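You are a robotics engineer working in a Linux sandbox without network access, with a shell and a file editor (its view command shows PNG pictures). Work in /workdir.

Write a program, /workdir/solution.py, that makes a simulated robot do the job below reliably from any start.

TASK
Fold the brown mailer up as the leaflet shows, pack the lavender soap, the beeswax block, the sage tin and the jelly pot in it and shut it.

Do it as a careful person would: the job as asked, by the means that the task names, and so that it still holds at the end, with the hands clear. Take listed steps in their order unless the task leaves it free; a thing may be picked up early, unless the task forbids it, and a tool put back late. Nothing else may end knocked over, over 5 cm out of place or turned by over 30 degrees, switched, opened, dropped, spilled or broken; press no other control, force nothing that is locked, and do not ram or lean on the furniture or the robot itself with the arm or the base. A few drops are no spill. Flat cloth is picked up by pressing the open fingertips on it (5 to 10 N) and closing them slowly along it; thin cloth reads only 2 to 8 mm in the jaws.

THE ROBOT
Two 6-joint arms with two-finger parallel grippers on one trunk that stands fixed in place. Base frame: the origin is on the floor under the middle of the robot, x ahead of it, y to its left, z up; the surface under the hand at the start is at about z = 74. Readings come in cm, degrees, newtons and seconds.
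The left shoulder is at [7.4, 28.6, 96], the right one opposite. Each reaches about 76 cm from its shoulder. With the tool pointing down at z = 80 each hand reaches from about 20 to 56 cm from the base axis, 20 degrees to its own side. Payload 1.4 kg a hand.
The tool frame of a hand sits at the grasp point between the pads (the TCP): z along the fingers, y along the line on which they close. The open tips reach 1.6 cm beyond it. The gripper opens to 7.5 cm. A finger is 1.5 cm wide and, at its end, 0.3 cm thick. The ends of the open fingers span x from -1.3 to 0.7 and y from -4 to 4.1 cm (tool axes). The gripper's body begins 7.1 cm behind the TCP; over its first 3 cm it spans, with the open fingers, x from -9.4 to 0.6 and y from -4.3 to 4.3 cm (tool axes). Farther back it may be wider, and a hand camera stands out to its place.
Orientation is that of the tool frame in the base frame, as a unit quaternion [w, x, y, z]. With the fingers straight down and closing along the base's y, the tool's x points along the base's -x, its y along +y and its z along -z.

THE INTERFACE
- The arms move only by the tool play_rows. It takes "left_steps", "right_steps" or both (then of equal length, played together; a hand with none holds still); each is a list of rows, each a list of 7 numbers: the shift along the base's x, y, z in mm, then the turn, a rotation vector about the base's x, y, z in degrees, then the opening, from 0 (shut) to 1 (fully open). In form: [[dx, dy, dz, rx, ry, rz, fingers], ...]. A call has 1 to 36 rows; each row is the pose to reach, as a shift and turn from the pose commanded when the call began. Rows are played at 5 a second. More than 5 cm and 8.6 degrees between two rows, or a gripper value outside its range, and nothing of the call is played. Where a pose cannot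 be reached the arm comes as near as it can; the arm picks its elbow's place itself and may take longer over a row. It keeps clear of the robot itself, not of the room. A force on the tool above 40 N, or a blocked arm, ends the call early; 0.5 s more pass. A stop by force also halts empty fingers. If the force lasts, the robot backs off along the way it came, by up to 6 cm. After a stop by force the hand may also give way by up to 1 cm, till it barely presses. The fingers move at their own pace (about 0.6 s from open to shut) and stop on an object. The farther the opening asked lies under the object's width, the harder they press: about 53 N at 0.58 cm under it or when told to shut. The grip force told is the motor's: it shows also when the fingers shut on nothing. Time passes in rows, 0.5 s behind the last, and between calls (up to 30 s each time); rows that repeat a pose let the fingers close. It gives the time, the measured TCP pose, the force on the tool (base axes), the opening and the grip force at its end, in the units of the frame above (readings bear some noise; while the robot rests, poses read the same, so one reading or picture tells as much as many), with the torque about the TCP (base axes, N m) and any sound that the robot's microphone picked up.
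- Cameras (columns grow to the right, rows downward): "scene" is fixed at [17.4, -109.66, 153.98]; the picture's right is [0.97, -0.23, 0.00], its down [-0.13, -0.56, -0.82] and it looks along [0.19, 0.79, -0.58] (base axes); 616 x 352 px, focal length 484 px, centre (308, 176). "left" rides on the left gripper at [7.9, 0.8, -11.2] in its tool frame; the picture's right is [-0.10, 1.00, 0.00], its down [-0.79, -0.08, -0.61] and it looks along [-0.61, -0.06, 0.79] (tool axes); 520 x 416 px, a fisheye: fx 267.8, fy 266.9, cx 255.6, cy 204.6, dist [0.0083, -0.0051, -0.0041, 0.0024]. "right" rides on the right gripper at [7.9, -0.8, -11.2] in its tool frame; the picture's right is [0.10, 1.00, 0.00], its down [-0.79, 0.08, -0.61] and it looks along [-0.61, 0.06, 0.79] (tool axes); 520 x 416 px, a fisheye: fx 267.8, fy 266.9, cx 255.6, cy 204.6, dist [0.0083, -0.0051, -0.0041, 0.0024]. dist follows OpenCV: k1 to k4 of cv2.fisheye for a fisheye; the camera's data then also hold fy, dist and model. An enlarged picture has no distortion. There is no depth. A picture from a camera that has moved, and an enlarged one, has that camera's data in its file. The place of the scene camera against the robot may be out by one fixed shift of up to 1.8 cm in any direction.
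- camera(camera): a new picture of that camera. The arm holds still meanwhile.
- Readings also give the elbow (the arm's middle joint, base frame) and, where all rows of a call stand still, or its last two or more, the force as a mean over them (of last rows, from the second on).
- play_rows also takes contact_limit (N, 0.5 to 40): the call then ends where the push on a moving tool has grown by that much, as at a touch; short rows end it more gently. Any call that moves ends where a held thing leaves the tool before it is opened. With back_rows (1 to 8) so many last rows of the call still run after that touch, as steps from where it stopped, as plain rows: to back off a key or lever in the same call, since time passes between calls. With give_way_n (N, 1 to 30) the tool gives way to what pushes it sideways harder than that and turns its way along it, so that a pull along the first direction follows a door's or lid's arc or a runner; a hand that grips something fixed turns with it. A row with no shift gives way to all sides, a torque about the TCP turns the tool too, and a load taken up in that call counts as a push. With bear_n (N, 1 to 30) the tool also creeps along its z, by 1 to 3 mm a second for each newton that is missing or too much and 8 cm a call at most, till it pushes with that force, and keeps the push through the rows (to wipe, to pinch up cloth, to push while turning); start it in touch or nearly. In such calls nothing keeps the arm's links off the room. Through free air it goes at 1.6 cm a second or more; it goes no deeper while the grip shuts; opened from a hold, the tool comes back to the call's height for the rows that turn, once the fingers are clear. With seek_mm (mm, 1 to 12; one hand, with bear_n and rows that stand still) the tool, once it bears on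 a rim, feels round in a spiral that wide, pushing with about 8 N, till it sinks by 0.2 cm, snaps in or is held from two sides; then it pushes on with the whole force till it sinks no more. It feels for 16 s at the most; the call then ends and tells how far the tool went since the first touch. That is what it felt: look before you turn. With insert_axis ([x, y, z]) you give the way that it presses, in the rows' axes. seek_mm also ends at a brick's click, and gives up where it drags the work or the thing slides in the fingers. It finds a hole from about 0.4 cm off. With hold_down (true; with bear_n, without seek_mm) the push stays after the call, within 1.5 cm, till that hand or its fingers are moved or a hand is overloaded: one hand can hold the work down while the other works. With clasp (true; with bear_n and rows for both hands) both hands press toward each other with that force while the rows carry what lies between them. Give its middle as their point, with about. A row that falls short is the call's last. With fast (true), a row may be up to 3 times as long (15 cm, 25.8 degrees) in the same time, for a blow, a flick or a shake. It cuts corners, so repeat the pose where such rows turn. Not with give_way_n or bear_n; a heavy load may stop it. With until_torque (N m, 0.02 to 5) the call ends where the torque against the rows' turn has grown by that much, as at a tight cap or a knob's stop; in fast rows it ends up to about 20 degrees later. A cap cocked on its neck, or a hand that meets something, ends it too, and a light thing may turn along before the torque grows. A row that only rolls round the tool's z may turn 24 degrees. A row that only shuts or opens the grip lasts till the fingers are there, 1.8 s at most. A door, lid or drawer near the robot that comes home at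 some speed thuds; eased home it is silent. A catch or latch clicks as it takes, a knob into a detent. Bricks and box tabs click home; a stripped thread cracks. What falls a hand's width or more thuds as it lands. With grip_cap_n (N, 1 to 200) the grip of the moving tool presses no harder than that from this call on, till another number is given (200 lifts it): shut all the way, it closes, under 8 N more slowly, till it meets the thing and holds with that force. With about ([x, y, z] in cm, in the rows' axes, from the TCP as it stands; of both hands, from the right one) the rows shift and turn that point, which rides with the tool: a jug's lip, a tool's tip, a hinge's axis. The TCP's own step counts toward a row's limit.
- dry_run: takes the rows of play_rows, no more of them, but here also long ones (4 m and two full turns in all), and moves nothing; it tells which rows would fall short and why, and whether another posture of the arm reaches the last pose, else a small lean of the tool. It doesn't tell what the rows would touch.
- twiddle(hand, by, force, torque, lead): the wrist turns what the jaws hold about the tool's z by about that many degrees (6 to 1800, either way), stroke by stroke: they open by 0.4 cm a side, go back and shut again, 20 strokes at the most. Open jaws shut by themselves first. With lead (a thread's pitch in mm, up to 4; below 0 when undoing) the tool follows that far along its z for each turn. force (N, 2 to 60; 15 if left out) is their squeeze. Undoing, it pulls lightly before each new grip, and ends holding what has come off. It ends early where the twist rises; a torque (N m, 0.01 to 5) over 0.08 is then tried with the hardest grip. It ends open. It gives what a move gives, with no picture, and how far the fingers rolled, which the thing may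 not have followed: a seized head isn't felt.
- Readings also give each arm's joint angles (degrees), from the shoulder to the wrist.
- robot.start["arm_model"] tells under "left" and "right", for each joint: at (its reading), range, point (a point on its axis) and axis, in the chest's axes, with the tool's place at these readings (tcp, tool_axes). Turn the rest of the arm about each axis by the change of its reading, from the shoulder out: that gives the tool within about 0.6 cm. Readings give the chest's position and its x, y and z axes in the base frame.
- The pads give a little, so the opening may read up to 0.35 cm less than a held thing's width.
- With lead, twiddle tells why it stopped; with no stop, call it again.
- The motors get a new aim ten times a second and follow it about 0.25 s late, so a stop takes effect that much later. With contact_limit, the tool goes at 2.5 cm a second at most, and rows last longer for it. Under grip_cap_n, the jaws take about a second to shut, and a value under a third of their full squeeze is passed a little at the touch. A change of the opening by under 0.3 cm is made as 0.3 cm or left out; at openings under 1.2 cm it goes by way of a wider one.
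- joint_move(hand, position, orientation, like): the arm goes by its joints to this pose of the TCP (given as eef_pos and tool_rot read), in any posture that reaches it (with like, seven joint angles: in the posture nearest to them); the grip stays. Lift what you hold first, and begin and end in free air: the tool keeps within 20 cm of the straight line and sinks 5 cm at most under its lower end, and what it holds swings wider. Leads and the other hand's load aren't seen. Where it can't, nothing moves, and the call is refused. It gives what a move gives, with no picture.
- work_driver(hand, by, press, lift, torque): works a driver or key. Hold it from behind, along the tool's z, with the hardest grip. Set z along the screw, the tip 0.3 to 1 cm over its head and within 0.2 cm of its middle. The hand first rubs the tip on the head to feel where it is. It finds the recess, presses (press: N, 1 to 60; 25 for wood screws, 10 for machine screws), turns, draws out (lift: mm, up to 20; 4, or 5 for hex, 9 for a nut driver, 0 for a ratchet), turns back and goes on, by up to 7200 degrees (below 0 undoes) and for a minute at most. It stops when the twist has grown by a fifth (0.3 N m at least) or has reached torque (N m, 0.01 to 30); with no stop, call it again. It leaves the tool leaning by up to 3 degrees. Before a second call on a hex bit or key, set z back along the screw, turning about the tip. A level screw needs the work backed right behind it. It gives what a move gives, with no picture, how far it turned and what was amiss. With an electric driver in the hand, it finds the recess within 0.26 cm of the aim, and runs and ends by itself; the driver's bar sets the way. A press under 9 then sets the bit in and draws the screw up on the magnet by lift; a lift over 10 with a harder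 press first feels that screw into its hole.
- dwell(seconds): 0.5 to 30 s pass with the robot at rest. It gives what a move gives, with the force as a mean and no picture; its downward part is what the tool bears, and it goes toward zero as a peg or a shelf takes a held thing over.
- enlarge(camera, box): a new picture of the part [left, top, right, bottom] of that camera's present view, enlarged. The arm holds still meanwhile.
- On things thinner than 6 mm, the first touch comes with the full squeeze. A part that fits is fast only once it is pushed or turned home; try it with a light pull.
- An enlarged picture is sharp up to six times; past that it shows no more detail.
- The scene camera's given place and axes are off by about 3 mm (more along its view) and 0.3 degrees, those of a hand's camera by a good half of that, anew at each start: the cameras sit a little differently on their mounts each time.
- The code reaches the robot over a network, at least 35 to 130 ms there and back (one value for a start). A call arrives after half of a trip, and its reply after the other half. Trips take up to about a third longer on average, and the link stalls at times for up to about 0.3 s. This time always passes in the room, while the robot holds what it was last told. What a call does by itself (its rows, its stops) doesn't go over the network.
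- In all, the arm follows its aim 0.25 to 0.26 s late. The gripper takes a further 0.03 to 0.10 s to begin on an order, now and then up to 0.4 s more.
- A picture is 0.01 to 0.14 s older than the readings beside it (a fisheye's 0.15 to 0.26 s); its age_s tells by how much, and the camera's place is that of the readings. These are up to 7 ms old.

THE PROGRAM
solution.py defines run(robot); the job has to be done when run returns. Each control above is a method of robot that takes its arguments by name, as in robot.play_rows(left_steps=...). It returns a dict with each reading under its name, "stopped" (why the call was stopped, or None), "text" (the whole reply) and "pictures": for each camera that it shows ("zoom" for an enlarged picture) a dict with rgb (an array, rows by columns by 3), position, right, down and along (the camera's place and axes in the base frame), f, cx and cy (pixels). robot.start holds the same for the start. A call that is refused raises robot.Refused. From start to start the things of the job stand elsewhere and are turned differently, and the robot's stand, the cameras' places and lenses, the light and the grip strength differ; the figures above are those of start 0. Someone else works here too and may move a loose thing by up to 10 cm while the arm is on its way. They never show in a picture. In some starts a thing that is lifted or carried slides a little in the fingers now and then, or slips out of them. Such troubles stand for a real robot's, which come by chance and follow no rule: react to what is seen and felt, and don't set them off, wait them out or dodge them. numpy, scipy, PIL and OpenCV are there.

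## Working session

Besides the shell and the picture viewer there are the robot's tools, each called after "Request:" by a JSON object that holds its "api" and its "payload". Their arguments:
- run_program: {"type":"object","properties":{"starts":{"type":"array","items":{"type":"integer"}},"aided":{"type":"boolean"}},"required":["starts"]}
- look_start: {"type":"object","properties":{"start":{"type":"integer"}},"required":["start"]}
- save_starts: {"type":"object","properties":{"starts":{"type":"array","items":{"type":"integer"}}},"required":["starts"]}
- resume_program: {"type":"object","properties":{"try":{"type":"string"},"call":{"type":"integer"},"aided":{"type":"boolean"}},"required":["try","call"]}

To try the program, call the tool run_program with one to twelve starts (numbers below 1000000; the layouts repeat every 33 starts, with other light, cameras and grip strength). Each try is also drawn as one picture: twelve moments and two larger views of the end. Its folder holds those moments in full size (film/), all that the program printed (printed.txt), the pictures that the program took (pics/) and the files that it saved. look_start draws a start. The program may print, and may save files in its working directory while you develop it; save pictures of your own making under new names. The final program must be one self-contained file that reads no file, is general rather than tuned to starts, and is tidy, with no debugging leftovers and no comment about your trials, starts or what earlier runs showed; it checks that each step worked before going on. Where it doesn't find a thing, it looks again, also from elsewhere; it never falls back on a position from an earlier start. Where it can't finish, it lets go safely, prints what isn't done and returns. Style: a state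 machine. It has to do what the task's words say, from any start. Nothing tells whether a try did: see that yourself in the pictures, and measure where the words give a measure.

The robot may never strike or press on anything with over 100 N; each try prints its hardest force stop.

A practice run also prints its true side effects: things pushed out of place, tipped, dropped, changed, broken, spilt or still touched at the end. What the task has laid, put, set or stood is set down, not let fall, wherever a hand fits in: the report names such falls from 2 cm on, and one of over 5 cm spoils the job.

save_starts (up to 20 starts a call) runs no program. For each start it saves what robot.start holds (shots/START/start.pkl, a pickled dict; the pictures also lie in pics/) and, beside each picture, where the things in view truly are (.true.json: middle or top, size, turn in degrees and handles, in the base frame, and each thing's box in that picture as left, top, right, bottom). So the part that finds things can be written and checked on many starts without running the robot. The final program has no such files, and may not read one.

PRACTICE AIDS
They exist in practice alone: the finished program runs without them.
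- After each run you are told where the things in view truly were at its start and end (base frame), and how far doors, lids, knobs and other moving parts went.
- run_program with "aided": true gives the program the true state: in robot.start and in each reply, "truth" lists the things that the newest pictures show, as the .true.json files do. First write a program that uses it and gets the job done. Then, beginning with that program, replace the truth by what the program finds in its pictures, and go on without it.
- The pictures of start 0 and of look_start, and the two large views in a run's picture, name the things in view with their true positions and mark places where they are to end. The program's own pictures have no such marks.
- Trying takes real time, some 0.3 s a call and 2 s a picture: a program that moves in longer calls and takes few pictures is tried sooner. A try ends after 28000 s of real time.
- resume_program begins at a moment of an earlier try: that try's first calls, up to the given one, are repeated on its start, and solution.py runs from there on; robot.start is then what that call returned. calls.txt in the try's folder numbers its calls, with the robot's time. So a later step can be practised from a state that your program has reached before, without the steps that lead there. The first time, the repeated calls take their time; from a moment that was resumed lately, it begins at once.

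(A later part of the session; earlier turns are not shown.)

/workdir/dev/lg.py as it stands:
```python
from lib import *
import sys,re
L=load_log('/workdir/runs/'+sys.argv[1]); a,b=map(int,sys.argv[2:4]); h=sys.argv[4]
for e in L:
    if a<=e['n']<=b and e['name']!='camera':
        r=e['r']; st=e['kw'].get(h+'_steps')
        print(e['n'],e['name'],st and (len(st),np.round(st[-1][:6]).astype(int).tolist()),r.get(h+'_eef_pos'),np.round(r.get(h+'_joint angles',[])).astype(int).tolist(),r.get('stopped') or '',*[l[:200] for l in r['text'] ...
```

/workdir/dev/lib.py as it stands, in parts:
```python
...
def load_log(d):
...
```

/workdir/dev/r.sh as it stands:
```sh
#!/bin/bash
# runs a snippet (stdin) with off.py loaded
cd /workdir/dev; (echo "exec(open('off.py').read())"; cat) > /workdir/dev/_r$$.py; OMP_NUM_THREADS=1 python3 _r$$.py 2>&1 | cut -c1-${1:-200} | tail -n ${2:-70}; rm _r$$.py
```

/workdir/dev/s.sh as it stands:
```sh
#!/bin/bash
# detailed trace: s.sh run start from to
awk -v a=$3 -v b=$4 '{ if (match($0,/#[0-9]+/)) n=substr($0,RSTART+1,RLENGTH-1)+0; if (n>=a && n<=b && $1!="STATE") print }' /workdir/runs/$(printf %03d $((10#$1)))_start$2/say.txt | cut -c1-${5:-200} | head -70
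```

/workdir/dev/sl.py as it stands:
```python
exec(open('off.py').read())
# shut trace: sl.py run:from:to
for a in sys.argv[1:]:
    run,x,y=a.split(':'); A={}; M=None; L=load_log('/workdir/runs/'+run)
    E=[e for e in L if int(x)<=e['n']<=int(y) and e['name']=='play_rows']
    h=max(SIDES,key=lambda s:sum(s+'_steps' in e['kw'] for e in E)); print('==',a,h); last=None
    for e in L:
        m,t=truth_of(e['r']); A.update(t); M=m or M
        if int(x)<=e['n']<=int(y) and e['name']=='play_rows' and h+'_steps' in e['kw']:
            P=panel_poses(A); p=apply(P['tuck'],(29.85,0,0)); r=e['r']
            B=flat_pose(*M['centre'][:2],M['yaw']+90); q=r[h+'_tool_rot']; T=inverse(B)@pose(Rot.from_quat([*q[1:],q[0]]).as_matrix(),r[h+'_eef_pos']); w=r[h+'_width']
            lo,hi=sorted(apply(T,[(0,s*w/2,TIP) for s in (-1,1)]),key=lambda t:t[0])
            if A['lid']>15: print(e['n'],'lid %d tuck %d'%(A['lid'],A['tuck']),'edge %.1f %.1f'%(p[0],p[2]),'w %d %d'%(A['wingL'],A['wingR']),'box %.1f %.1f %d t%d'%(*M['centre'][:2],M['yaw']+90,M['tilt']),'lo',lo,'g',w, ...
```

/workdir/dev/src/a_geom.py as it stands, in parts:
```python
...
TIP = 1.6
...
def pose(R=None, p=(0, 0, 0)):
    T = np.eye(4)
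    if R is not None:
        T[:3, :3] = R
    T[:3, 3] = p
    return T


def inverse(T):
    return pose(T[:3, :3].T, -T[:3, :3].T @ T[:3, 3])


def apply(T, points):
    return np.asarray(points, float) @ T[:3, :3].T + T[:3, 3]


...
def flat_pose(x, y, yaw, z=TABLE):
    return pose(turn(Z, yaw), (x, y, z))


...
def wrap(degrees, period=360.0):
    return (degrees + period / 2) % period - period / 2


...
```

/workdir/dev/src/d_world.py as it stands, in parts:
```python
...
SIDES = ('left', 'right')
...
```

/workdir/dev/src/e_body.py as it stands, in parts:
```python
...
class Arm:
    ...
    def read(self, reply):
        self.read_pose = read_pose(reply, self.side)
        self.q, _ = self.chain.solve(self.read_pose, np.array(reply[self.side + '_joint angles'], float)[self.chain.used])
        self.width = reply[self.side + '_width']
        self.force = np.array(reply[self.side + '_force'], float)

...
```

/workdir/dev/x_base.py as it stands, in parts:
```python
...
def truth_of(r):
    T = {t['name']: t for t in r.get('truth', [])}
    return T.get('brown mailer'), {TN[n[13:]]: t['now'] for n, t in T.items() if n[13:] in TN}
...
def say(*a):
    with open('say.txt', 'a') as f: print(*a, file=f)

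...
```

View /workdir/dev/m.png

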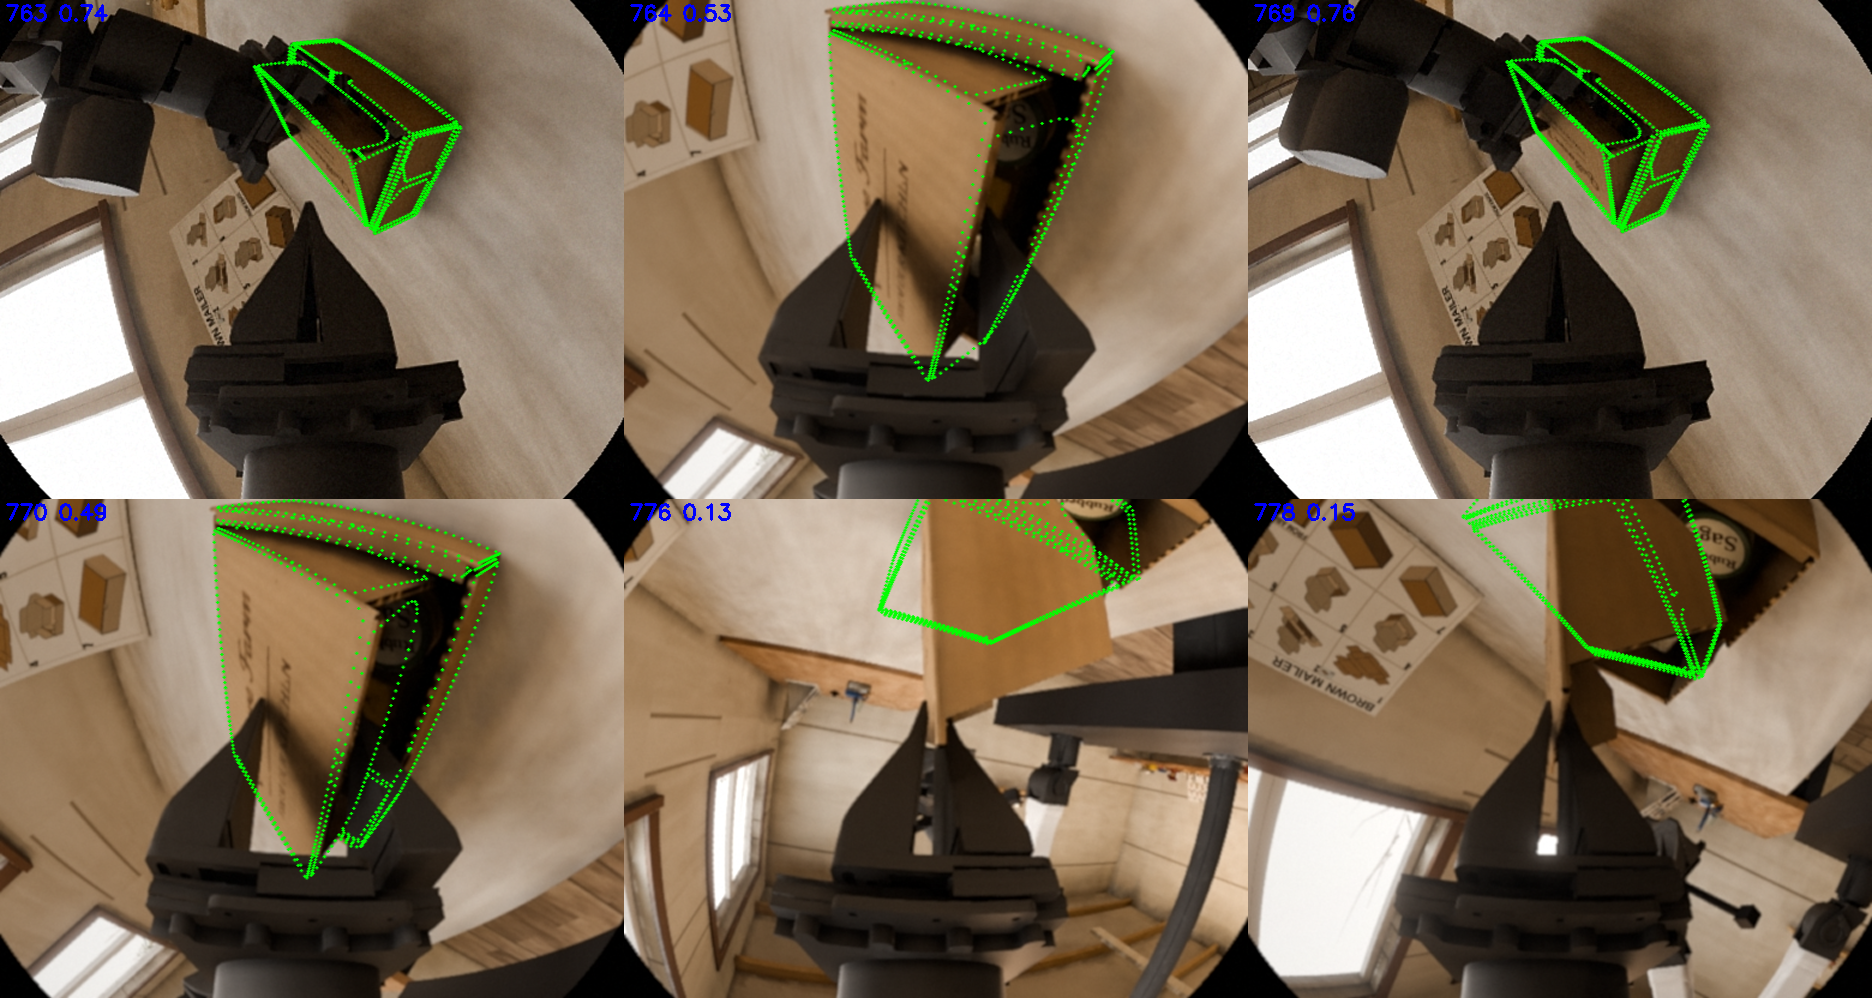

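```bash
cd /workdir/dev; ./r.sh 230 80 <<'E'
import glob,re
for run in sorted(glob.glob('/workdir/runs/09[0128]_start*')):
    L=load_log(run); A={}; M=None
    say_=open(run+'/say.txt').read()
    rows=[]
    for k,e in enumerate(L):
        m,t=truth_of(e['r']); A.update(t); M=m or M
        if e['name']=='dwell' and e['kw'].get('seconds')==30 and A.get('lid',0)>55:
            h=[s for s in SIDES if s+'_steps' in L[k-1]['kw']]
            if not h: continue
            h=h[0]; r=e['r']
            B=flat_pose(*M['centre'][:2],M['yaw']+90); q=r[h+'_tool_rot']; T=inverse(B)@pose(Rot.from_quat([*q[1:],q[0]]).as_matrix(),r[h+'_eef_pos']); w=r[h+'_width']
            lo,hi=sorted(apply(T,[(0,s*w/2,TIP) for s in (-1,1)]),key=lambda t:t[0])
            print(run[-11:],e['n'],h[0],'lid %d tuck %d back %d front %d'%(A['lid'],A['tuck'],A['back'],A['front']),'w %d %d'%(A['wingL'],A['wingR']),'L %d %d %d R %d %d %d'%tuple(A[n+s] for s in 'LR' for n in ('outer','top','inner')),'box %.1f %.1f %d t%d'%(*M['centre'][:2],M['yaw']+90,M['tilt']),'lo',lo,'hi',hi,np.round(r.get(h+'_force')))
E
```

```text
090_start10 749 l lid 91 tuck 88 back 91 front 89 w 92 93 L 89 87 91 R 89 93 86 box 39.9 0.3 0 t0 lo [-7.   1.6  6.2] hi [-0.5  1.6  6.4] [-1. -0. 10.]
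090_start11 773 l lid 91 tuck 88 back 91 front 89 w 93 95 L 89 90 89 R 89 90 88 box 39.7 -0.5 3 t0 lo [-7.2  0.9  6.2] hi [-0.9  0.5  6.5] [ 0.  0. 13.]
090_start12 838 l lid 91 tuck 88 back 91 front 89 w 99 88 L 89 92 86 R 89 91 87 box 43.5 -0.1 -5 t0 lo [-9.1  0.7  6.5] hi [-2.8  1.   6.7] [ 0. -0. 12.]
090_start21 889 r lid 91 tuck 88 back 91 front 89 w 98 94 L 89 91 88 R 89 92 87 box 41.2 0.0 -1 t0 lo [-8.5 -1.4  6.2] hi [-2.2 -1.1  6.4] [-0. -0. 11.]
090_start23 961 r lid 91 tuck 88 back 91 front 89 w 93 92 L 89 93 85 R 89 93 85 box 40.6 -0.6 -2 t0 lo [-7.8 -2.1  6.2] hi [-1.7 -1.8  6.2] [-1. -0. 13.]
/090_start3 774 r lid 91 tuck 88 back 90 front 86 w 95 93 L 89 90 88 R 89 89 90 box 40.2 -0.4 -6 t0 lo [-6.7 -0.8  6.2] hi [-0.6 -0.5  6.6] [ 1.  0. 14.]
/090_start5 790 r lid 91 tuck 88 back 91 front 89 w 97 94 L 89 86 92 R 89 92 86 box 42.2 0.3 4 t0 lo [-8.9 -2.1  6.2] hi [-2.5 -2.3  6. ] [-1. -1. 11.]
091_start34 761 l lid 91 tuck 88 back 91 front 89 w 95 90 L 89 88 91 R 89 93 85 box 40.0 0.7 3 t0 lo [-7.4  0.6  6.3] hi [-1.1  0.1  6.7] [-1.  0. 11.]
091_start35 803 r lid 91 tuck 88 back 90 front 89 w 95 97 L 89 83 96 R 89 91 87 box 42.1 -1.1 3 t0 lo [-8.4 -1.4  6.3] hi [-2.  -1.4  6.3] [-2. -1. 12.]
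091_start37 840 r lid 91 tuck 88 back 90 front 89 w 95 95 L 89 88 90 R 89 89 90 box 38.9 -0.2 -3 t0 lo [-7.3 -0.8  6.4] hi [-0.9 -0.6  6.6] [-0.  0. 12.]
091_start41 835 r lid 91 tuck 88 back 91 front 89 w 95 95 L 89 87 92 R 89 87 92 box 40.1 -0.4 -5 t0 lo [-7.5 -1.8  6.1] hi [-1.2 -2.   6.2] [ 0.  1. 12.]
091_start47 947 r lid 91 tuck 88 back 90 front 89 w 98 96 L 89 93 85 R 89 89 90 box 43.2 -1.0 4 t0 lo [-9.  -0.7  6.4] hi [-2.7 -0.8  6.5] [-1. -0. 11.]
091_start48 878 l lid 91 tuck 88 back 91 front 89 w 96 98 L 89 89 89 R 89 90 88 box 43.2 0.3 -4 t0 lo [-9.2 -0.1  6.4] hi [-2.9 -0.1  6.7] [-1.  0. 12.]
091_start49 1045 r lid 91 tuck 88 back 91 front 89 w 92 95 L 89 83 96 R 89 87 91 box 40.1 -0.6 -3 t0 lo [-6.6 -1.5  6.1] hi [-0.4 -1.1  6.3] [ 1.  0. 12.]
091_start50 1029 r lid 91 tuck 88 back 90 front 89 w 142 92 L 89 83 96 R 89 85 94 box 42.2 0.4 2 t0 lo [-9.4 -1.3  6.4] hi [-3.  -1.3  6.5] [-2.  1. 13.]
092_start51 787 l lid 87 tuck 92 back 91 front 89 w 94 88 L 89 93 85 R 89 87 91 box 39.5 0.9 2 t0 lo [-6.8  1.5  6.5] hi [-0.5  1.4  6.6] [ 1.  0. 13.]
092_start51 800 l lid 91 tuck 88 back 91 front 89 w 94 89 L 89 93 85 R 89 87 91 box 39.5 0.9 2 t0 lo [-2.9 -0.   6.1] hi [-2.9 -0.   6.1] [ 2.  1. 14.]
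092_start55 816 r lid 91 tuck 88 back 91 front 89 w 93 95 L 89 93 85 R 89 92 86 box 40.7 -0.8 -7 t0 lo [-7.5 -0.4  6.3] hi [-1.3 -0.5  6.8] [ 0.  0. 12.]
092_start55 827 l lid 91 tuck 88 back 91 front 89 w 93 95 L 89 93 85 R 89 92 86 box 40.7 -0.8 -7 t0 lo [-3.   0.2  6.2] hi [-3.   0.2  6.2] [ 1.  0. 13.]
092_start57 841 l lid 91 tuck 88 back 91 front 89 w 97 90 L 89 93 85 R 89 91 88 box 40.4 0.4 0 t0 lo [-8.2  0.2  6.4] hi [-2.   0.2  6.8] [-0.  0. 12.]
092_start57 850 l lid 91 tuck 88 back 91 front 89 w 97 90 L 89 93 85 R 89 91 88 box 40.4 0.4 0 t0 lo [-2.4 -0.8  6.3] hi [-2.4 -0.8  6.3] [-0.  0. 14.]
092_start60 824 r lid 91 tuck 88 back 91 front 89 w 90 92 L 89 86 92 R 89 91 87 box 39.0 -0.5 -4 t0 lo [-7.1 -1.   6.4] hi [-0.7 -0.6  6.5] [ 0.  0. 12.]
092_start60 835 l lid 91 tuck 88 back 91 front 89 w 90 92 L 89 86 92 R 89 91 87 box 39.0 -0.5 -4 t0 lo [-3.3 -0.1  6.4] hi [-3.3 -0.1  6.4] [-1.  1. 12.]
092_start62 841 l lid 88 tuck 91 back 91 front 89 w 92 95 L 89 92 86 R 89 85 93 box 39.7 -0.2 5 t0 lo [-6.6  1.5  6.6] hi [-0.4  1.4  6.8] [ 1.  0. 12.]
092_start62 852 l lid 91 tuck 88 back 91 front 89 w 92 95 L 89 92 86 R 89 85 93 box 39.7 -0.1 5 t0 lo [-2.9 -0.3  6.4] hi [-2.9 -0.3  6.4] [-0. -2. 11.]
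092_start63 780 l lid 91 tuck 88 back 91 front 89 w 99 99 L 89 86 92 R 89 91 87 box 41.1 0.4 0 t0 lo [-8.5  0.1  6.3] hi [-2.2 -0.   6.6] [-1.  0. 12.]
092_start63 791 l lid 91 tuck 88 back 91 front 89 w 99 99 L 89 86 92 R 89 91 87 box 41.1 0.4 0 t0 lo [-2.7 -0.6  6.2] hi [-2.7 -0.6  6.2] [ 1.  1. 14.]
092_start63 799 l lid 91 tuck 88 back 91 front 89 w 99 99 L 89 86 92 R 89 91 87 box 41.1 0.4 0 t0 lo [-2.3 -0.6  6.2] hi [-2.3 -0.6  6.2] [ 2. -1. 14.]
092_start64 808 l lid 91 tuck 88 back 91 front 89 w 92 92 L 89 91 87 R 89 87 91 box 39.6 0.5 3 t0 lo [-6.4  1.2  6.2] hi [-0.2  0.5  6.5] [ 1. -1. 13.]
092_start64 819 l lid 91 tuck 88 back 91 front 89 w 92 92 L 89 91 87 R 89 87 91 box 39.6 0.5 3 t0 lo [-3.2 -0.1  6.2] hi [-3.2 -0.1  6.2] [ 0. -1. 13.]
092_start65 792 r lid 91 tuck 88 back 91 front 89 w 95 92 L 89 88 90 R 89 93 86 box 40.5 -1.3 -2 t0 lo [-7.4 -1.2  6.3] hi [-1.1 -1.   6.4] [-0.  0. 12.]
098_start46 840 r lid 91 tuck 88 back 91 front 89 w 94 91 L 89 91 88 R 89 85 93 box 39.2 -0.8 -7 t0 lo [-6.9 -0.7  6.5] hi [-0.6 -0.3  7. ] [ 0.  1. 11.]
098_start66 742 l lid 88 tuck 91 back 91 front 89 w 94 94 L 89 93 86 R 89 92 86 box 39.1 0.2 3 t0 lo [-6.4  1.6  6.6] hi [-0.1  1.4  6.7] [ 1.  2. 13.]
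098_start66 753 l lid 91 tuck 88 back 91 front 89 w 94 94 L 89 93 86 R 89 92 86 box 39.1 0.2 3 t0 lo [-2.9  0.3  6.4] hi [-2.9  0.3  6.4] [ 0.  0. 13.]
098_start67 810 l lid 88 tuck 91 back 91 front 89 w 94 95 L 89 87 91 R 89 92 86 box 39.1 0.5 5 t0 lo [-6.7  0.6  6.6] hi [-0.5  0.   7.1] [ 1.  1. 11.]
098_start67 821 l lid 91 tuck 88 back 91 front 89 w 94 95 L 89 87 91 R 89 92 86 box 39.1 0.5 5 t0 lo [-3.4 -1.2  6.5] hi [-3.4 -1.2  6.5] [ 1. -1. 14.]
098_start73 790 r lid 91 tuck 88 back 91 front 89 w 94 94 L 89 87 91 R 89 92 86 box 39.5 -0.3 -5 t0 lo [-6.6 -1.9  6.2] hi [-0.2 -1.7  6.3] [ 0.  1. 13.]
098_start73 800 l lid 91 tuck 88 back 91 front 89 w 94 94 L 89 87 91 R 89 92 86 box 39.5 -0.3 -5 t0 lo [-2.8  1.   6.1] hi [-2.8  1.   6.1] [ 0.  1. 14.]
098_start75 825 r lid 91 tuck 88 back 90 front 89 w 100 89 L 89 92 86 R 89 90 89 box 42.0 -0.4 4 t0 lo [-8.1 -1.2  6.4] hi [-1.7 -1.7  6.7] [-0.  0.  4.]
098_start75 837 l lid 91 tuck 88 back 90 front 89 w 100 89 L 89 92 86 R 89 90 89 box 42.0 -0.4 4 t0 lo [-1.6  0.3  6.1] hi [-1.6  0.3  6.1] [ 1.  1. 14.]
098_start82 850 r lid 91 tuck 88 back 91 front 89 w 93 94 L 89 93 86 R 89 85 94 box 40.4 -0.7 -1 t0 lo [-7.3 -1.3  6.2] hi [-1.1 -1.   6.4] [-0. -1. 12.]
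098_start86 869 r lid 91 tuck 88 back 91 front 89 w 98 90 L 89 89 89 R 89 93 85 box 41.8 -1.4 -1 t0 lo [-8.4  0.3  6.6] hi [-2.1  0.3  7.2] [ 1.  1. 14.]
098_start86 880 l lid 91 tuck 88 back 90 front 89 w 98 90 L 89 89 89 R 89 93 85 box 41.8 -1.4 -1 t0 lo [-2.9 -0.4  6.1] hi [-2.9 -0.4  6.1] [-1. -1. 16.]
098_start92 884 l lid 91 tuck 88 back 91 front 89 w 92 93 L 89 89 89 R 89 87 91 box 39.6 0.3 2 t0 lo [-7.3  1.6  6.2] hi [-1.1  1.7  6.2] [-0. -1. 13.]
098_start92 895 l lid 91 tuck 88 back 91 front 89 w 92 93 L 89 89 89 R 89 87 91 box 39.6 0.3 2 t0 lo [-2.9  0.4  6.1] hi [-2.9  0.4  6.1] [-3.  0. 14.]
098_start94 772 r lid 73 tuck 101 back 91 front 89 w 96 93 L 89 80 99 R 89 92 86 box 39.7 -0.2 -2 t0 lo [-6.8 -1.6  7.8] hi [-0.6 -1.6  8.1] [-2. -1. 17.]
```

```bash
cd /workdir/dev; grep -n "PANELS" -A32 src/a_geom.py | sed -n 1,75p
```

```text
141:PANELS = make_panels()
142:NAMES = list(PANELS)
143-
144-
145-def panel_poses(angles):
146-    """For each panel, the pose that carries it from the flat blank to its folded place."""
147-    poses = {}
148:    for name, (parent, crease, axis, _) in PANELS.items():
149-        poses[name] = np.eye(4) if parent is None else poses[parent] @ about(crease, axis, angles.get(name, 0.0))
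150-    return poses
151-
152-
153-def inside_outline(outline, points):
154-    a, b = outline, np.roll(outline, -1, axis=0)
155-    u, v = points[:, :1], points[:, 1:2]
156-    spans = (a[:, 1] > v) != (b[:, 1] > v)
157-    slope = (b[:, 0] - a[:, 0]) / np.where(b[:, 1] == a[:, 1], 1.0, b[:, 1] - a[:, 1])
158-    return (spans & (u < a[:, 0] + (v - a[:, 1]) * slope)).sum(axis=1) % 2 == 1
159-
160-
161-# ---------------------------------------------------------------- cameras
162-
163-class View:
164-    """One picture with its lens and its place as the robot reads it."""
165-
166-    def __init__(self, picture):
167-        self.rgb = np.asarray(picture['rgb'])
168-        self.height, self.width = self.rgb.shape[:2]
169-        self.f = np.array([picture['f'], picture.get('fy', picture['f'])], float)
170-        self.centre = np.array([picture['cx'], picture['cy']], float)
171-        self.dist = np.array(picture['dist'], float) if picture.get('model') == 'fisheye' else None
172-        axes = np.array([picture['right'], picture['down'], picture['along']], float).T
173-        self.read_pose = pose(Rot.from_matrix(axes).as_matrix(), picture['position'])
174-
175-    def bent(self, theta):
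176-        k, t = self.dist, theta * theta
177-        return theta * (1 + t * (k[0] + t * (k[1] + t * (k[2] + t * k[3]))))
178-
179-    def project(self, P):
180-        """Pixels of points given in the camera's frame."""
```

```bash
cd /workdir/dev; sed -n 100,141p src/a_geom.py; ls /workdir/runs/098_start94/film; ./s.sh 098 94 440 460 220
```

```text
    return pose(p=shift) @ T


def wrap(degrees, period=360.0):
    return (degrees + period / 2) % period - period / 2


# ---------------------------------------------------------------- the mailer
# Mailer frame: origin under the middle of the floor, x towards the lid, y to
# the left. Every panel is given as it lies in the flat blank.

def mirrored(half):
    return half + [(u, -v) for u, v in reversed(half)]


def make_panels():
    """name: (parent, point on the crease, axis of the fold, outline)."""
    panels = {
        'floor': (None, (0, 0), X, mirrored([(-6.15, 9.83), (6.15, 9.83)])),
        'front': ('floor', (-6.15, 0), Y, mirrored([(-11.35, .3), (-11.7, .8), (-12.38, 1.05), (-12.38, 9.5), (-6.15, 9.5)])),
        'back': ('floor', (6.15, 0), -Y, mirrored([(6.15, 9.5), (12.42, 9.5)])),
        'lid': ('back', (12.42, 0), -Y, mirrored([(12.42, 8.72), (24.38, 8.72)])),
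        'tuck': ('lid', (24.38, 0), -Y, mirrored([(24.38, 8.15), (27.7, 8.15), (28.75, 7.85), (29.55, 7.05), (29.85, 6.0)])),
    }
    ear = [(12.2, 9.5), (12.0, 12.75), (10.63, 15.2), (6.9, 15.2), (6.48, 14.75), (6.48, 9.5)]
    wing = [(12.65, 8.72), (12.8, 9.4), (13.2, 10.4), (14.1, 11.55), (15.3, 12.55), (17.7, 14.0), (21.75, 14.0), (23.6, 8.72)]
    inner = [(-5.85, 16.81), (-5.55, 22.87), (-4.4, 22.87), (-4.2, 23.17), (-2.2, 23.17), (-2.0, 22.87),
             (2.0, 22.87), (2.2, 23.17), (4.2, 23.17), (4.4, 22.87), (5.55, 22.87), (5.85, 16.81)]
    for side, s in (('L', 1), ('R', -1)):
        for name, parent, crease, outline in (
                ('outer' + side, 'floor', 9.83, [(-6.25, 9.83), (-6.25, 16.12), (6.25, 16.12), (6.25, 9.83)]),
                ('top' + side, 'outer' + side, 16.12, [(-5.87, 16.12), (-5.87, 16.81), (5.87, 16.81), (5.87, 16.12)]),
                ('inner' + side, 'top' + side, 16.81, inner),
                ('frontear' + side, 'front', 9.5, [(-u, v) for u, v in ear]),
                ('backear' + side, 'back', 9.5, ear),
                ('wing' + side, 'lid', 8.72, wing)):
            panels[name] = (parent, (0, s * crease), s * X, [(u, s * v) for u, v in outline])
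    return {name: (parent, np.array([*crease, CARD / 2]), axis, np.array(outline, float))
            for name, (parent, crease, axis, outline) in panels.items()}


PANELS = make_panels()
00_0s.png
01_51s.png
02_94s.png
03_154s.png
04_247s.png
05_421s.png
06_611s.png
07_841s.png
08_1039s.png
09_1279s.png
10_1506s.png
11_1788s.png
   #442 look l 0.79 [41.   0.2] -3.5 
#444 roll l[-0.6 9.1 2.5] lag[0.3 0.2 -0.4] F[-5 0 10] w1.0 | BOX 41.0 0.2 -4 t0 innerL 110 outerL 90 topL 69
#445 grip<squeeze<roll l[-0.5 9.2 2.5] lag[0.3 0.1 -0.4] F[-4 0 6] w0.9 | innerL 108 topL 73
#446 grip<squeeze<roll l[-0.5 9.2 2.5] lag[0.3 0.1 -0.4] F[-4 0 7] w0.9 | 
#447 roll<side_walls l[-0.5 9.2 2.5] lag[0.3 0.1 -0.4] F[-2 0 7] w0.9 | 
#448 roll<side_walls l[-0.7 9.2 1.9] lag[0.5 0.1 0.2] F[-1 0 15] w0.9 | innerL 100 topL 80 heard: click, click
#449 roll<side_walls l[-0.5 9.2 2.1] lag[0.2 0.1 0.1] F[-3 0 6] w0.9 | 
#450 grip<roll l[-0.3 9.4 2.1] lag[0.1 -0.1 0.] F[0 -1 2] w3.0 | 
#451 roll<side_walls l[0.1 9.2 9.6] lag[-0.3 0.1 -0.] F[0 0 -1] w3.0 | 
   plan press<press_home<side_ l 0.3 0s (10 -17 c-101) (10 -17 c-101) [0.9 8.7 9.9]
   #456 look l 0.64 [41.3  0.2] -4.0 topL 90~2(80) innerL 90~2(99)
#457 press<press_home l[0.1 8.9 6.7] lag[0.8 -0.2 0.1] F[-2 2 24] w0.0 | 
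#458 press<press_home l[1.3 8.6 10.2] lag[-0.3 0.1 -0.3] F[1 -1 -2] w0.0 | 
#459 let_go<haul r[-0.4 -9.4 4.6] lag[-0.6 -0.4 -0.5] F[1 0 6] w0.9 | 
#460 grip<let_go<haul r[-0.8 -9.7 4.3] lag[-0.2 -0. -0.2] F[0 0 1] w3.0 | 
#458 wings haul turn_wing:l | back 90 tL 80(b90) iL 99(b90) wL 69(b65)
   plan plan_push<choose<bend l 0.2 0s (50 -67 c168) (50 -67 c168) [ 1.9 15.2 14.4]
   plan plan_hold<choose<bend r 0.6 1s (20 0 c180) (20 0 c180) [-1.9 -3.   0.5]
```

```bash
cd /workdir/dev; ./r.sh 230 80 <<'E'
import glob,re
for run in sorted(glob.glob('/workdir/runs/09[0128]_start*')):
    L=load_log(run); A={}; M=None; G={}; done=False
    for k,e in enumerate(L):
        m,t=truth_of(e['r']); A.update(t); M=m or M
        for th in e['r'].get('truth',[]) or []:
            if th['name'].split()[-1] in ('soap','tin','pot','block') and m:
                B=flat_pose(*M['centre'][:2],M['yaw']+90)
                G[th['name'].split()[-1]]=(apply(inverse(B),np.array(th['centre'])),round(wrap(th['yaw']-M['yaw']-90,180)),e['n'])
        if e['name']=='dwell' and e['kw'].get('seconds')==30 and A.get('lid',0)>55 and not done:
            done=True
            print(run[-11:],e['n'],'lid %d'%A['lid'],'w %d %d'%(A['wingL'],A['wingR']),*['%s %s %d'%(k,G[k][0],G[k][1]) for k in ('soap','block')],*['%s %s'%(k,G[k][0]) for k in ('tin','pot')],G['soap'][2])
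E
```

```text
090_start10 749 lid 91 w 92 93 soap [-0.2  3.5  1.5] 1 block [ 1.1 -0.6  1.3] 2 tin [-2.  -4.8  1.5] pot [ 2.4 -6.3  2.2] 749
090_start11 773 lid 91 w 93 95 soap [-0.4  5.5  1.5] -3 block [-0.6  0.4  1.3] -1 tin [-2.2 -5.   1.5] pot [ 2.3 -5.8  2.2] 773
090_start12 838 lid 91 w 99 88 soap [-0.7  4.1  2.5] -8 block [-1.   0.2  1.3] -1 tin [-1.8 -6.1  2.9] pot [ 2.6 -5.7  2.2] 838
090_start21 889 lid 91 w 98 94 soap [-1.3  5.5  1.5] -2 block [-0.6  0.6  1.3] 0 tin [-2.6 -5.1  1.5] pot [ 2.3 -6.   2.2] 889
090_start23 961 lid 91 w 93 92 soap [-1.   5.2  1.5] -4 block [-0.4  0.1  1.3] 1 tin [-2.1 -5.2  1.5] pot [ 2.5 -5.8  2.2] 961
/090_start3 774 lid 91 w 95 93 soap [-1.3  5.6  1.5] 0 block [-0.1  0.7  1.3] 0 tin [-2.1 -4.3  1.5] pot [ 2.6 -6.2  2.2] 774
/090_start5 790 lid 91 w 97 94 soap [-1.   5.4  1.5] -4 block [-0.6  0.3  1.3] -6 tin [-2.3 -4.3  1.5] pot [ 2.9 -5.   2.2] 790
091_start34 761 lid 91 w 95 90 soap [-0.8  5.6  1.5] -2 block [-0.4  0.4  1.3] 2 tin [-2.3 -4.9  1.5] pot [ 2.3 -5.7  2.2] 761
091_start35 803 lid 91 w 95 97 soap [-0.7  5.6  1.5] -3 block [-0.1  0.4  1.3] -2 tin [-2.3 -5.4  1.5] pot [ 2.7 -5.4  2.2] 803
091_start37 840 lid 91 w 95 95 soap [-1.1  5.7  1.5] -2 block [-0.1  0.6  1.3] -2 tin [-2.3 -4.4  1.5] pot [ 2.8 -5.6  2.2] 840
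091_start41 835 lid 91 w 95 95 soap [-0.9  5.6  1.5] -2 block [0.1 0.2 1.3] 0 tin [-2.3 -4.5  1.5] pot [ 2.8 -5.6  2.2] 835
091_start47 947 lid 91 w 98 96 soap [-1.2  5.   1.5] -3 block [-0.5  0.2  1.3] 2 tin [-2.7 -4.5  1.5] pot [ 3.4 -5.6  2.2] 947
091_start48 878 lid 91 w 96 98 soap [-1.6  5.3  1.5] -1 block [-0.4  0.1  1.3] -4 tin [-2.7 -5.   1.5] pot [ 3.1 -5.2  2.2] 878
091_start49 1045 lid 91 w 92 95 soap [-1.5  5.2  1.5] 4 block [-0.5  0.6  1.3] 2 tin [-2.5 -4.7  1.5] pot [ 2.6 -5.7  2.2] 1045
091_start50 1029 lid 91 w 142 92 soap [-1.4  5.4  1.5] -1 block [-1.2  0.6  1.3] -1 tin [-3.1 -4.5  1.5] pot [ 1.7 -5.5  2.2] 1029
092_start51 787 lid 87 w 94 88 soap [-0.6  4.9  1.5] -4 block [ 0.1 -0.1  1.3] -1 tin [-2.4 -5.5  1.5] pot [ 2.5 -5.9  2.2] 787
092_start55 816 lid 91 w 93 95 soap [-0.9  5.2  1.5] -3 block [-0.4  0.2  1.3] 2 tin [-2.9 -4.7  1.5] pot [ 2.6 -5.3  2.2] 816
092_start57 841 lid 91 w 97 90 soap [-0.9  5.2  1.5] 1 block [-0.2  0.   1.3] -3 tin [-2.4 -5.   1.5] pot [ 2.6 -5.5  2.2] 841
092_start60 824 lid 91 w 90 92 soap [-1.   5.7  1.5] -1 block [-0.2  0.5  1.3] 0 tin [-2.4 -4.5  1.5] pot [ 3.6 -3.9  2.2] 824
092_start62 841 lid 88 w 92 95 soap [-0.9  5.5  1.5] -2 block [0.2 0.4 1.3] 2 tin [-2.3 -4.7  1.5] pot [ 2.6 -5.5  2.2] 841
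092_start63 780 lid 91 w 99 99 soap [-1.   5.3  1.5] -2 block [-0.1  0.3  1.3] 2 tin [-2.1 -4.6  1.5] pot [ 2.6 -5.5  2.2] 780
092_start64 808 lid 91 w 92 92 soap [-0.7  5.   1.5] -2 block [-0.1  0.   1.3] 1 tin [-2.2 -5.   1.5] pot [ 2.9 -5.7  2.2] 808
092_start65 792 lid 91 w 95 92 soap [-0.9  5.6  1.5] -3 block [-0.   0.3  1.3] -1 tin [-2.5 -4.4  1.5] pot [ 2.7 -5.4  2.2] 792
098_start46 840 lid 91 w 94 91 soap [-0.9  5.3  1.5] -2 block [-0.3  0.3  1.3] 2 tin [-2.5 -4.9  1.5] pot [ 2.9 -5.4  2.2] 840
098_start66 742 lid 88 w 94 94 soap [-0.6  4.9  1.5] -3 block [-0.1 -0.1  1.3] -1 tin [-2.3 -5.2  1.5] pot [ 2.5 -5.4  2.2] 742
098_start67 810 lid 88 w 94 95 soap [-0.2  5.4  1.5] -1 block [0.1 0.3 1.3] -1 tin [-2.2 -4.9  1.5] pot [ 2.6 -5.6  2.2] 810
098_start73 790 lid 91 w 94 94 soap [-0.7  5.4  1.5] -4 block [-0.3  0.3  1.3] -1 tin [-2.3 -4.9  1.5] pot [ 3.8 -6.   2.2] 790
098_start75 825 lid 91 w 100 89 soap [0.  1.8 1.5] 2 block [ 0.2 -2.   1.3] 1 tin [-2.1 -6.1  1.5] pot [ 2.5 -6.5  2.2] 825
098_start82 850 lid 91 w 93 94 soap [-1.2  5.3  1.5] -2 block [-0.3  0.2  1.3] -2 tin [-2.4 -4.7  1.5] pot [ 2.7 -5.4  2.2] 850
098_start86 869 lid 91 w 98 90 soap [-1.1  5.3  1.5] 0 block [-0.4  0.1  1.3] 2 tin [-2.3 -4.7  1.5] pot [ 2.7 -5.1  2.2] 869
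098_start92 884 lid 91 w 92 93 soap [-0.7  4.9  1.5] -3 block [-0.4 -0.2  1.3] -1 tin [-2.5 -5.1  1.5] pot [ 2.3 -5.8  2.2] 884
098_start94 772 lid 73 w 96 93 soap [-0.6  5.9  1.5] 0 block [-0.4  0.9  1.3] 1 tin [-2.2 -4.2  1.5] pot [ 3.5 -4.1  2.2] 772
```

```bash
cd /workdir/dev; ./r.sh 230 80 <<'E'
import glob,re
for run in sorted(glob.glob('/workdir/runs/09[0128]_start*')):
    L=load_log(run); A={}; M=None; G={}; out=[]
    tr={int(m[1]):m[2] for m in re.finditer(r'^#(\d+) (\S+) [lr]\[',open(run+'/say.txt').read(),re.M)}
    for k,e in enumerate(L):
        m,t=truth_of(e['r']); A.update(t); M=m or M; ch=[]
        for th in e['r'].get('truth',[]) or []:
            n=th['name'].split()[-1]
            if n in ('soap','tin','pot','block') and m:
                B=flat_pose(*M['centre'][:2],M['yaw']+90); p=apply(inverse(B),np.array(th['centre']))
                if n in G and abs(G[n][1])<8 and abs(G[n][0])<5 and G[n][2]<2.3 and abs(p[1]-G[n][1])>0.3 and M['tilt']<2: ch.append('%s %+.1f'%(n,p[1]-G[n][1]))
                if M['tilt']<2: G[n]=p
        if ch: out.append('#%d %s %s'%(e['n'],tr.get(e['n'],e['name'])[:18],' '.join(ch)))
    if out: print(run[-11:],' | '.join(out))
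E
```

```text
090_start10 #617 set_down<dev_set_d tin +0.4 | #642 set_down<dev_set_d soap -0.3 | #663 set_down<dev_set_d soap -0.8
090_start11 #637 set_down<dev_set_d tin +0.3 | #688 grip<set_down<dev_ soap +0.4 tin -0.3 | #689 set_down<dev_set_d soap +0.4 block +0.3
090_start12 #701 play_rows pot -0.4 | #730 set_down<dev_set_d soap -0.4
090_start21 #659 grip<set_down<dev_ tin -0.6 | #686 set_down<dev_set_d soap -0.3 | #710 grip<set_down<dev_ soap +0.5
090_start23 #853 grip<set_down<dev_ soap +0.4 tin -0.5
/090_start3 #674 grip<set_down<dev_ soap +0.7
/090_start5 #638 set_down<dev_set_d tin +0.4 | #663 grip<set_down<dev_ soap +0.5
091_start34 #679 grip<set_down<towa soap +0.3
091_start35 #636 set_down<towards_s tin +0.4 | #716 set_down<towards_s soap +0.3 | #717 grip<set_down<towa tin -1.0
091_start37 #733 grip<set_down<towa soap +0.5 | #734 set_down<towards_s soap -0.4 | #762 set_down<towards_s soap +0.4
091_start41 #752 grip<set_down<towa soap +0.3
091_start48 #655 grip<set_down<towa tin -0.4 | #712 grip<set_down<towa soap +0.3 | #713 set_down<towards_s soap +0.4
091_start49 #863 grip<set_down<towa soap +0.5
091_start50 #737 grip<set_down<towa soap +0.7 | #1029 dwell soap -0.5
092_start51 #708 grip<set_down<towa soap +0.5 | #786 shut_lid soap -0.4 tin -0.4 pot -0.4
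092_start55 #736 grip<set_down<towa tin -0.3 | #815 shut_lid block +0.3
092_start57 #741 grip<set_down<towa soap +0.5
092_start62 #706 set_down<towards_s tin +0.4 | #764 grip<set_down<towa soap +0.4 | #765 set_down<towards_s soap +0.5
092_start63 #700 grip<set_down<towa soap +0.5
092_start64 #702 grip<set_down<towa soap +0.4 | #728 set_down<towards_s soap +0.4
092_start65 #712 grip<set_down<towa soap +0.5
098_start46 #761 set_down<towards_s soap +0.4 | #762 grip<set_down<towa soap +0.3 tin -0.4
098_start66 #609 set_down<towards_s tin +0.3 | #661 grip<set_down<towa soap +0.4 tin -0.4 | #741 shut_lid soap -0.4
098_start67 #700 grip<set_down<towa soap +0.5 | #728 grip<set_down<towa soap +0.6
098_start73 #712 grip<set_down<towa soap +0.6
098_start75 #719 grip<set_down<towa soap +0.6 | #749 grip<set_down<towa soap +0.4 | #825 dwell soap -3.7 block -2.4 tin -1.4
098_start82 #750 grip<set_down<towa soap +0.3 | #751 set_down<towards_s soap -0.3 | #779 set_down<towards_s soap +0.4
098_start85 #646 grip<set_down<towa tin -0.6 | #647 set_down<towards_s tin +0.4
098_start86 #767 grip<set_down<towa soap +0.6 | #794 grip<set_down<towa soap +0.5
098_start92 #806 grip<set_down<towa soap +0.4
098_start94 #636 set_down<towards_s tin +0.3 | #694 grip<set_down<towa soap +0.4 | #771 shut_lid soap +0.4 pot +0.4
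```

```bash
cd /workdir/dev; python3 sl.py 098_start75:812:828 | cut -c1-200;  python3 lg.py 098_start75 815 828 right | cut -c1-260; grep -h "stopped" /workdir/runs/098_start{66,58,75}/say.txt | grep -v "left the tool" | cut -c1-250
```

```text
== 098_start75:812:828 right
812 lid 52 tuck 115 edge -4.8 8.1 w 100 90 box 41.7 -0.4 4 t0 lo [-4.8 -1.4 10. ] g 4.73 [-1.  0.  6.]
815 lid 58 tuck 115 edge -4.9 7.0 w 100 90 box 41.7 -0.4 4 t0 lo [-5.1 -1.3  8.8] g 4.82 [-0.  2.  4.]
818 lid 64 tuck 115 edge -4.9 5.9 w 100 90 box 41.9 -0.4 4 t0 lo [-5.4 -1.2  7.7] g 4.82 [1. 2. 3.]
821 lid 68 tuck 115 edge -4.9 5.2 w 100 90 box 41.9 -0.4 4 t0 lo [-5.4 -1.2  7. ] g 4.82 [-0.  2.  2.]
824 lid 74 tuck 100 edge -6.0 3.9 w 100 90 box 42.0 -0.4 4 t0 lo [-7.9 -1.1  8.1] g 6.41 [-2. -1. 20.]
826 lid 91 tuck 88 edge -6.0 0.5 w 100 89 box 42.0 -0.4 4 t0 lo [-6.   0.1 11.5] g 6.43 [-0.  0. -2.]
827 lid 91 tuck 88 edge -6.0 0.5 w 100 89 box 42.0 -0.4 4 t0 lo [ 3.8 -7.6 17. ] g 0.0 [-3. -0. -1.]
815 play_rows (3, [-5, 0, -7, 1, -6, 0]) [38.27, -2.45, 85.23] [49, 25, 0, 108, 22, 100, -44]  right joints allow a turn about the tool's z of: [170.0, -70.0]
818 play_rows (2, [-5, 0, -7, 0, -6, 0]) [37.89, -2.35, 84.25] [51, 24, 0, 115, 11, 106, -44]  right joints allow a turn about the tool's z of: [170.0, -70.0]
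821 play_rows (2, [-1, 1, -5, 0, -4, 0]) [37.69, -2.38, 83.68] [52, 24, 0, 119, 5, 108, -44]  right joints allow a turn about the tool's z of: [170.0, -70.0]
824 play_rows (20, [-30, -9, -51, -4, 39, 1]) [37.28, -2.4, 83.83] [44, 36, 0, 90, 46, 86, -44]  right joints allow a turn about the tool's z of: [170.0, -70.0]
825 dwell None [37.14, -2.42, 82.1] [44, 38, 0, 91, 43, 86, -45] stopped (right hand): the force on the tool passed its limit at 40 N (the readings are from after the stop); the commanded pose is now the measured one stops so far: 1, the hardest at 40 N stoppe
826 play_rows (9, [25, 12, 71, 3, -5, 0]) [39.01, -1.11, 87.39] [44, 35, 0, 83, 50, 86, -45]  right joints allow a turn about the tool's z of: [170.0, -70.0] stops so far: 1, the hardest at 40 N
827 play_rows (11, [71, -76, 30, 38, 10, 11]) [46.44, -8.9, 92.07] [15, 35, 0, 78, 57, 41, -77]  right joints allow a turn about the tool's z of: [200.0, -40.0] stops so far: 1, the hardest at 40 N
```

```bash
cd /workdir/dev; ./s.sh 098 58 17 28 230; python3 lg.py 098_start58 19 28 left | cut -c1-200 | grep -v None;  python3 lg.py 098_start58 19 28 right | cut -c1-200 | grep -v None; ls /workdir/runs/098_start58/ | grep shot_ | tr '\n' ' '
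```

```text
   #17 look l 0.81 [35.8 15.7] -113.3 
   #17 look r 0.98 [35.7 15.9] -113.4 
   #22 look l 0.84 [36.  16.1] -114.2 
#23 touch_down<swivel<turn l[-0.1 -0.3 1.] lag[0.1 0.3 0.] F[-2 1 1] w7.5 | 
#25 touch_down<swivel<turn l[0.1 0.2 0.2] lag[-0.1 -0.2 -0.2] F[1 0 5] w7.5 | 
#27 swivel<turn<work l[7.5 -2.6 0.3] lag[2.8 -0.6 -0.] F[2 6 16] w7.5 | BOX 35.6 12.6 250 t0
#28 swivel<turn l[0.4 -0.2 3.5] lag[-0.4 0.2 -0.2] F[0 -1 0] w7.5 | BOX 35.4 12.3 251 t0
#17 turn | BOX 35.4 12.3 -109 boxerr[-6.6 -4.4 87.]
#28 survey | 
   plan <genexpr><swivel<turn l 0.0 0s (0 0 c165) (0 0 c165) [0.  0.  3.3]
   plan <genexpr><swivel<turn r 0.2 0s (0 0 c-120) (0 0 c-120) [0.  0.  3.3]
19 play_rows (12, [-150, -106, -181, -16, 14, 62]) [35.11, 16.1, 78.53] [27, 36, 0, 105, 42, 89, -12]  left joints allow a turn about the tool's z of: [110.0, -130.0]
20 play_rows (1, [0, -1, 2, 0, 1, 0]) [35.06, 15.92, 78.39] [27, 36, 0, 105, 42, 89, -11]  left joints allow a turn about the tool's z of: [110.0, -130.0]
21 play_rows (1, [7, 3, 2, 1, -1, -2]) [35.55, 15.81, 78.63] [27, 36, 0, 104, 42, 89, -11]  left joints allow a turn about the tool's z of: [110.0, -130.0]
23 play_rows (3, [-1, 12, -24, 1, -1, -2]) [35.57, 16.67, 76.61] [26, 38, 0, 106, 38, 90, -14]  left joints allow a turn about the tool's z of: [100.0, -140.0]
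24 play_rows (1, [6, -8, 2, -2, -1, 1]) [35.73, 16.52, 76.59] [26, 38, 0, 105, 38, 90, -14]  left joints allow a turn about the tool's z of: [110.0, -130.0]
25 play_rows (4, [-10, 3, -12, 0, 1, 0]) [35.92, 16.28, 75.86] [26, 39, 0, 106, 36, 90, -13]  left joints allow a turn about the tool's z of: [110.0, -130.0]
26 play_rows (36, [-77, -67, -8, 8, -5, 91]) [30.04, 10.34, 75.84] [34, 29, 0, 123, 30, 96, 90]  left joints allow a turn about the tool's z of: [220.0, -20.0]
27 play_rows (1, [0, 0, 0, 0, 0, 0]) [30.04, 10.34, 75.83] [34, 29, 0, 123, 30, 96, 90]  left joints allow a turn about the tool's z of: [220.0, -20.0]
28 play_rows (7, [13, -23, 55, -5, -1, 1]) [28.84, 7.75, 78.94] [36, 25, 0, 121, 35, 90, 90]  left joints allow a turn about the tool's z of: [220.0, -20.0]
shot_102.pkl shot_11.pkl shot_110.pkl shot_113.pkl shot_116.pkl shot_118.pkl shot_120.pkl shot_122.pkl shot_13.pkl shot_15.pkl shot_17.pkl shot_22.pkl shot_30.pkl shot_32.pkl shot_34.pkl shot_36.pkl shot_38.pkl shot_40.pkl shot_47.pkl shot_5.pkl shot_56.pkl shot_59.pkl shot_62.pkl shot_64.pkl shot_66.pkl shot_68.pkl shot_73.pkl shot_8.pkl shot_84.pkl shot_87.pkl shot_90.pkl shot_92.pkl shot_94.pkl shot_96.pkl 
```

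Request:
{"api": "look_start", "payload": {"start": 58}}

```text
time: 0.0
left_eef_pos: [26.56, 29.48, 102.94]
left_tool_rot: [0.001, 0.001, 1.0, 0.004]
left_force: [-0.6, 0.0, -0.1]
left_ft_torque: [-0.02, 0.01, 0.02]
left_width: 7.49
left_grip_force: 0.1
left_joint angles: [1.6, -4.1, 0.0, 97.3, 86.7, 90.5, 1.4]
left_elbow: [6.1, 30.0, 122.3]
right_eef_pos: [27.0, -0.23, 95.09]
right_tool_rot: [-0.002, -0.009, 1.0, 0.0]
right_force: [0.4, -0.2, -1.1]
right_ft_torque: [0.03, -0.02, 0.02]
right_width: 7.49
right_grip_force: 0.0
right_joint angles: [49.6, 27.1, 0.0, 77.6, 75.4, 89.9, 48.6]
right_elbow: [15.1, -19.31, 119.52]
chest position: [-0.01, -0.01, 95.98]
chest axes: [[1.0, -0.0002, 0.0], [0.0002, 1.0, 0.0], [0.0, 0.0, 1.0]]
pictures: runs/099_start58/pics/000_scene.png, runs/099_start58/pics/000_right.png, runs/099_start58/pics/000_left.png
```

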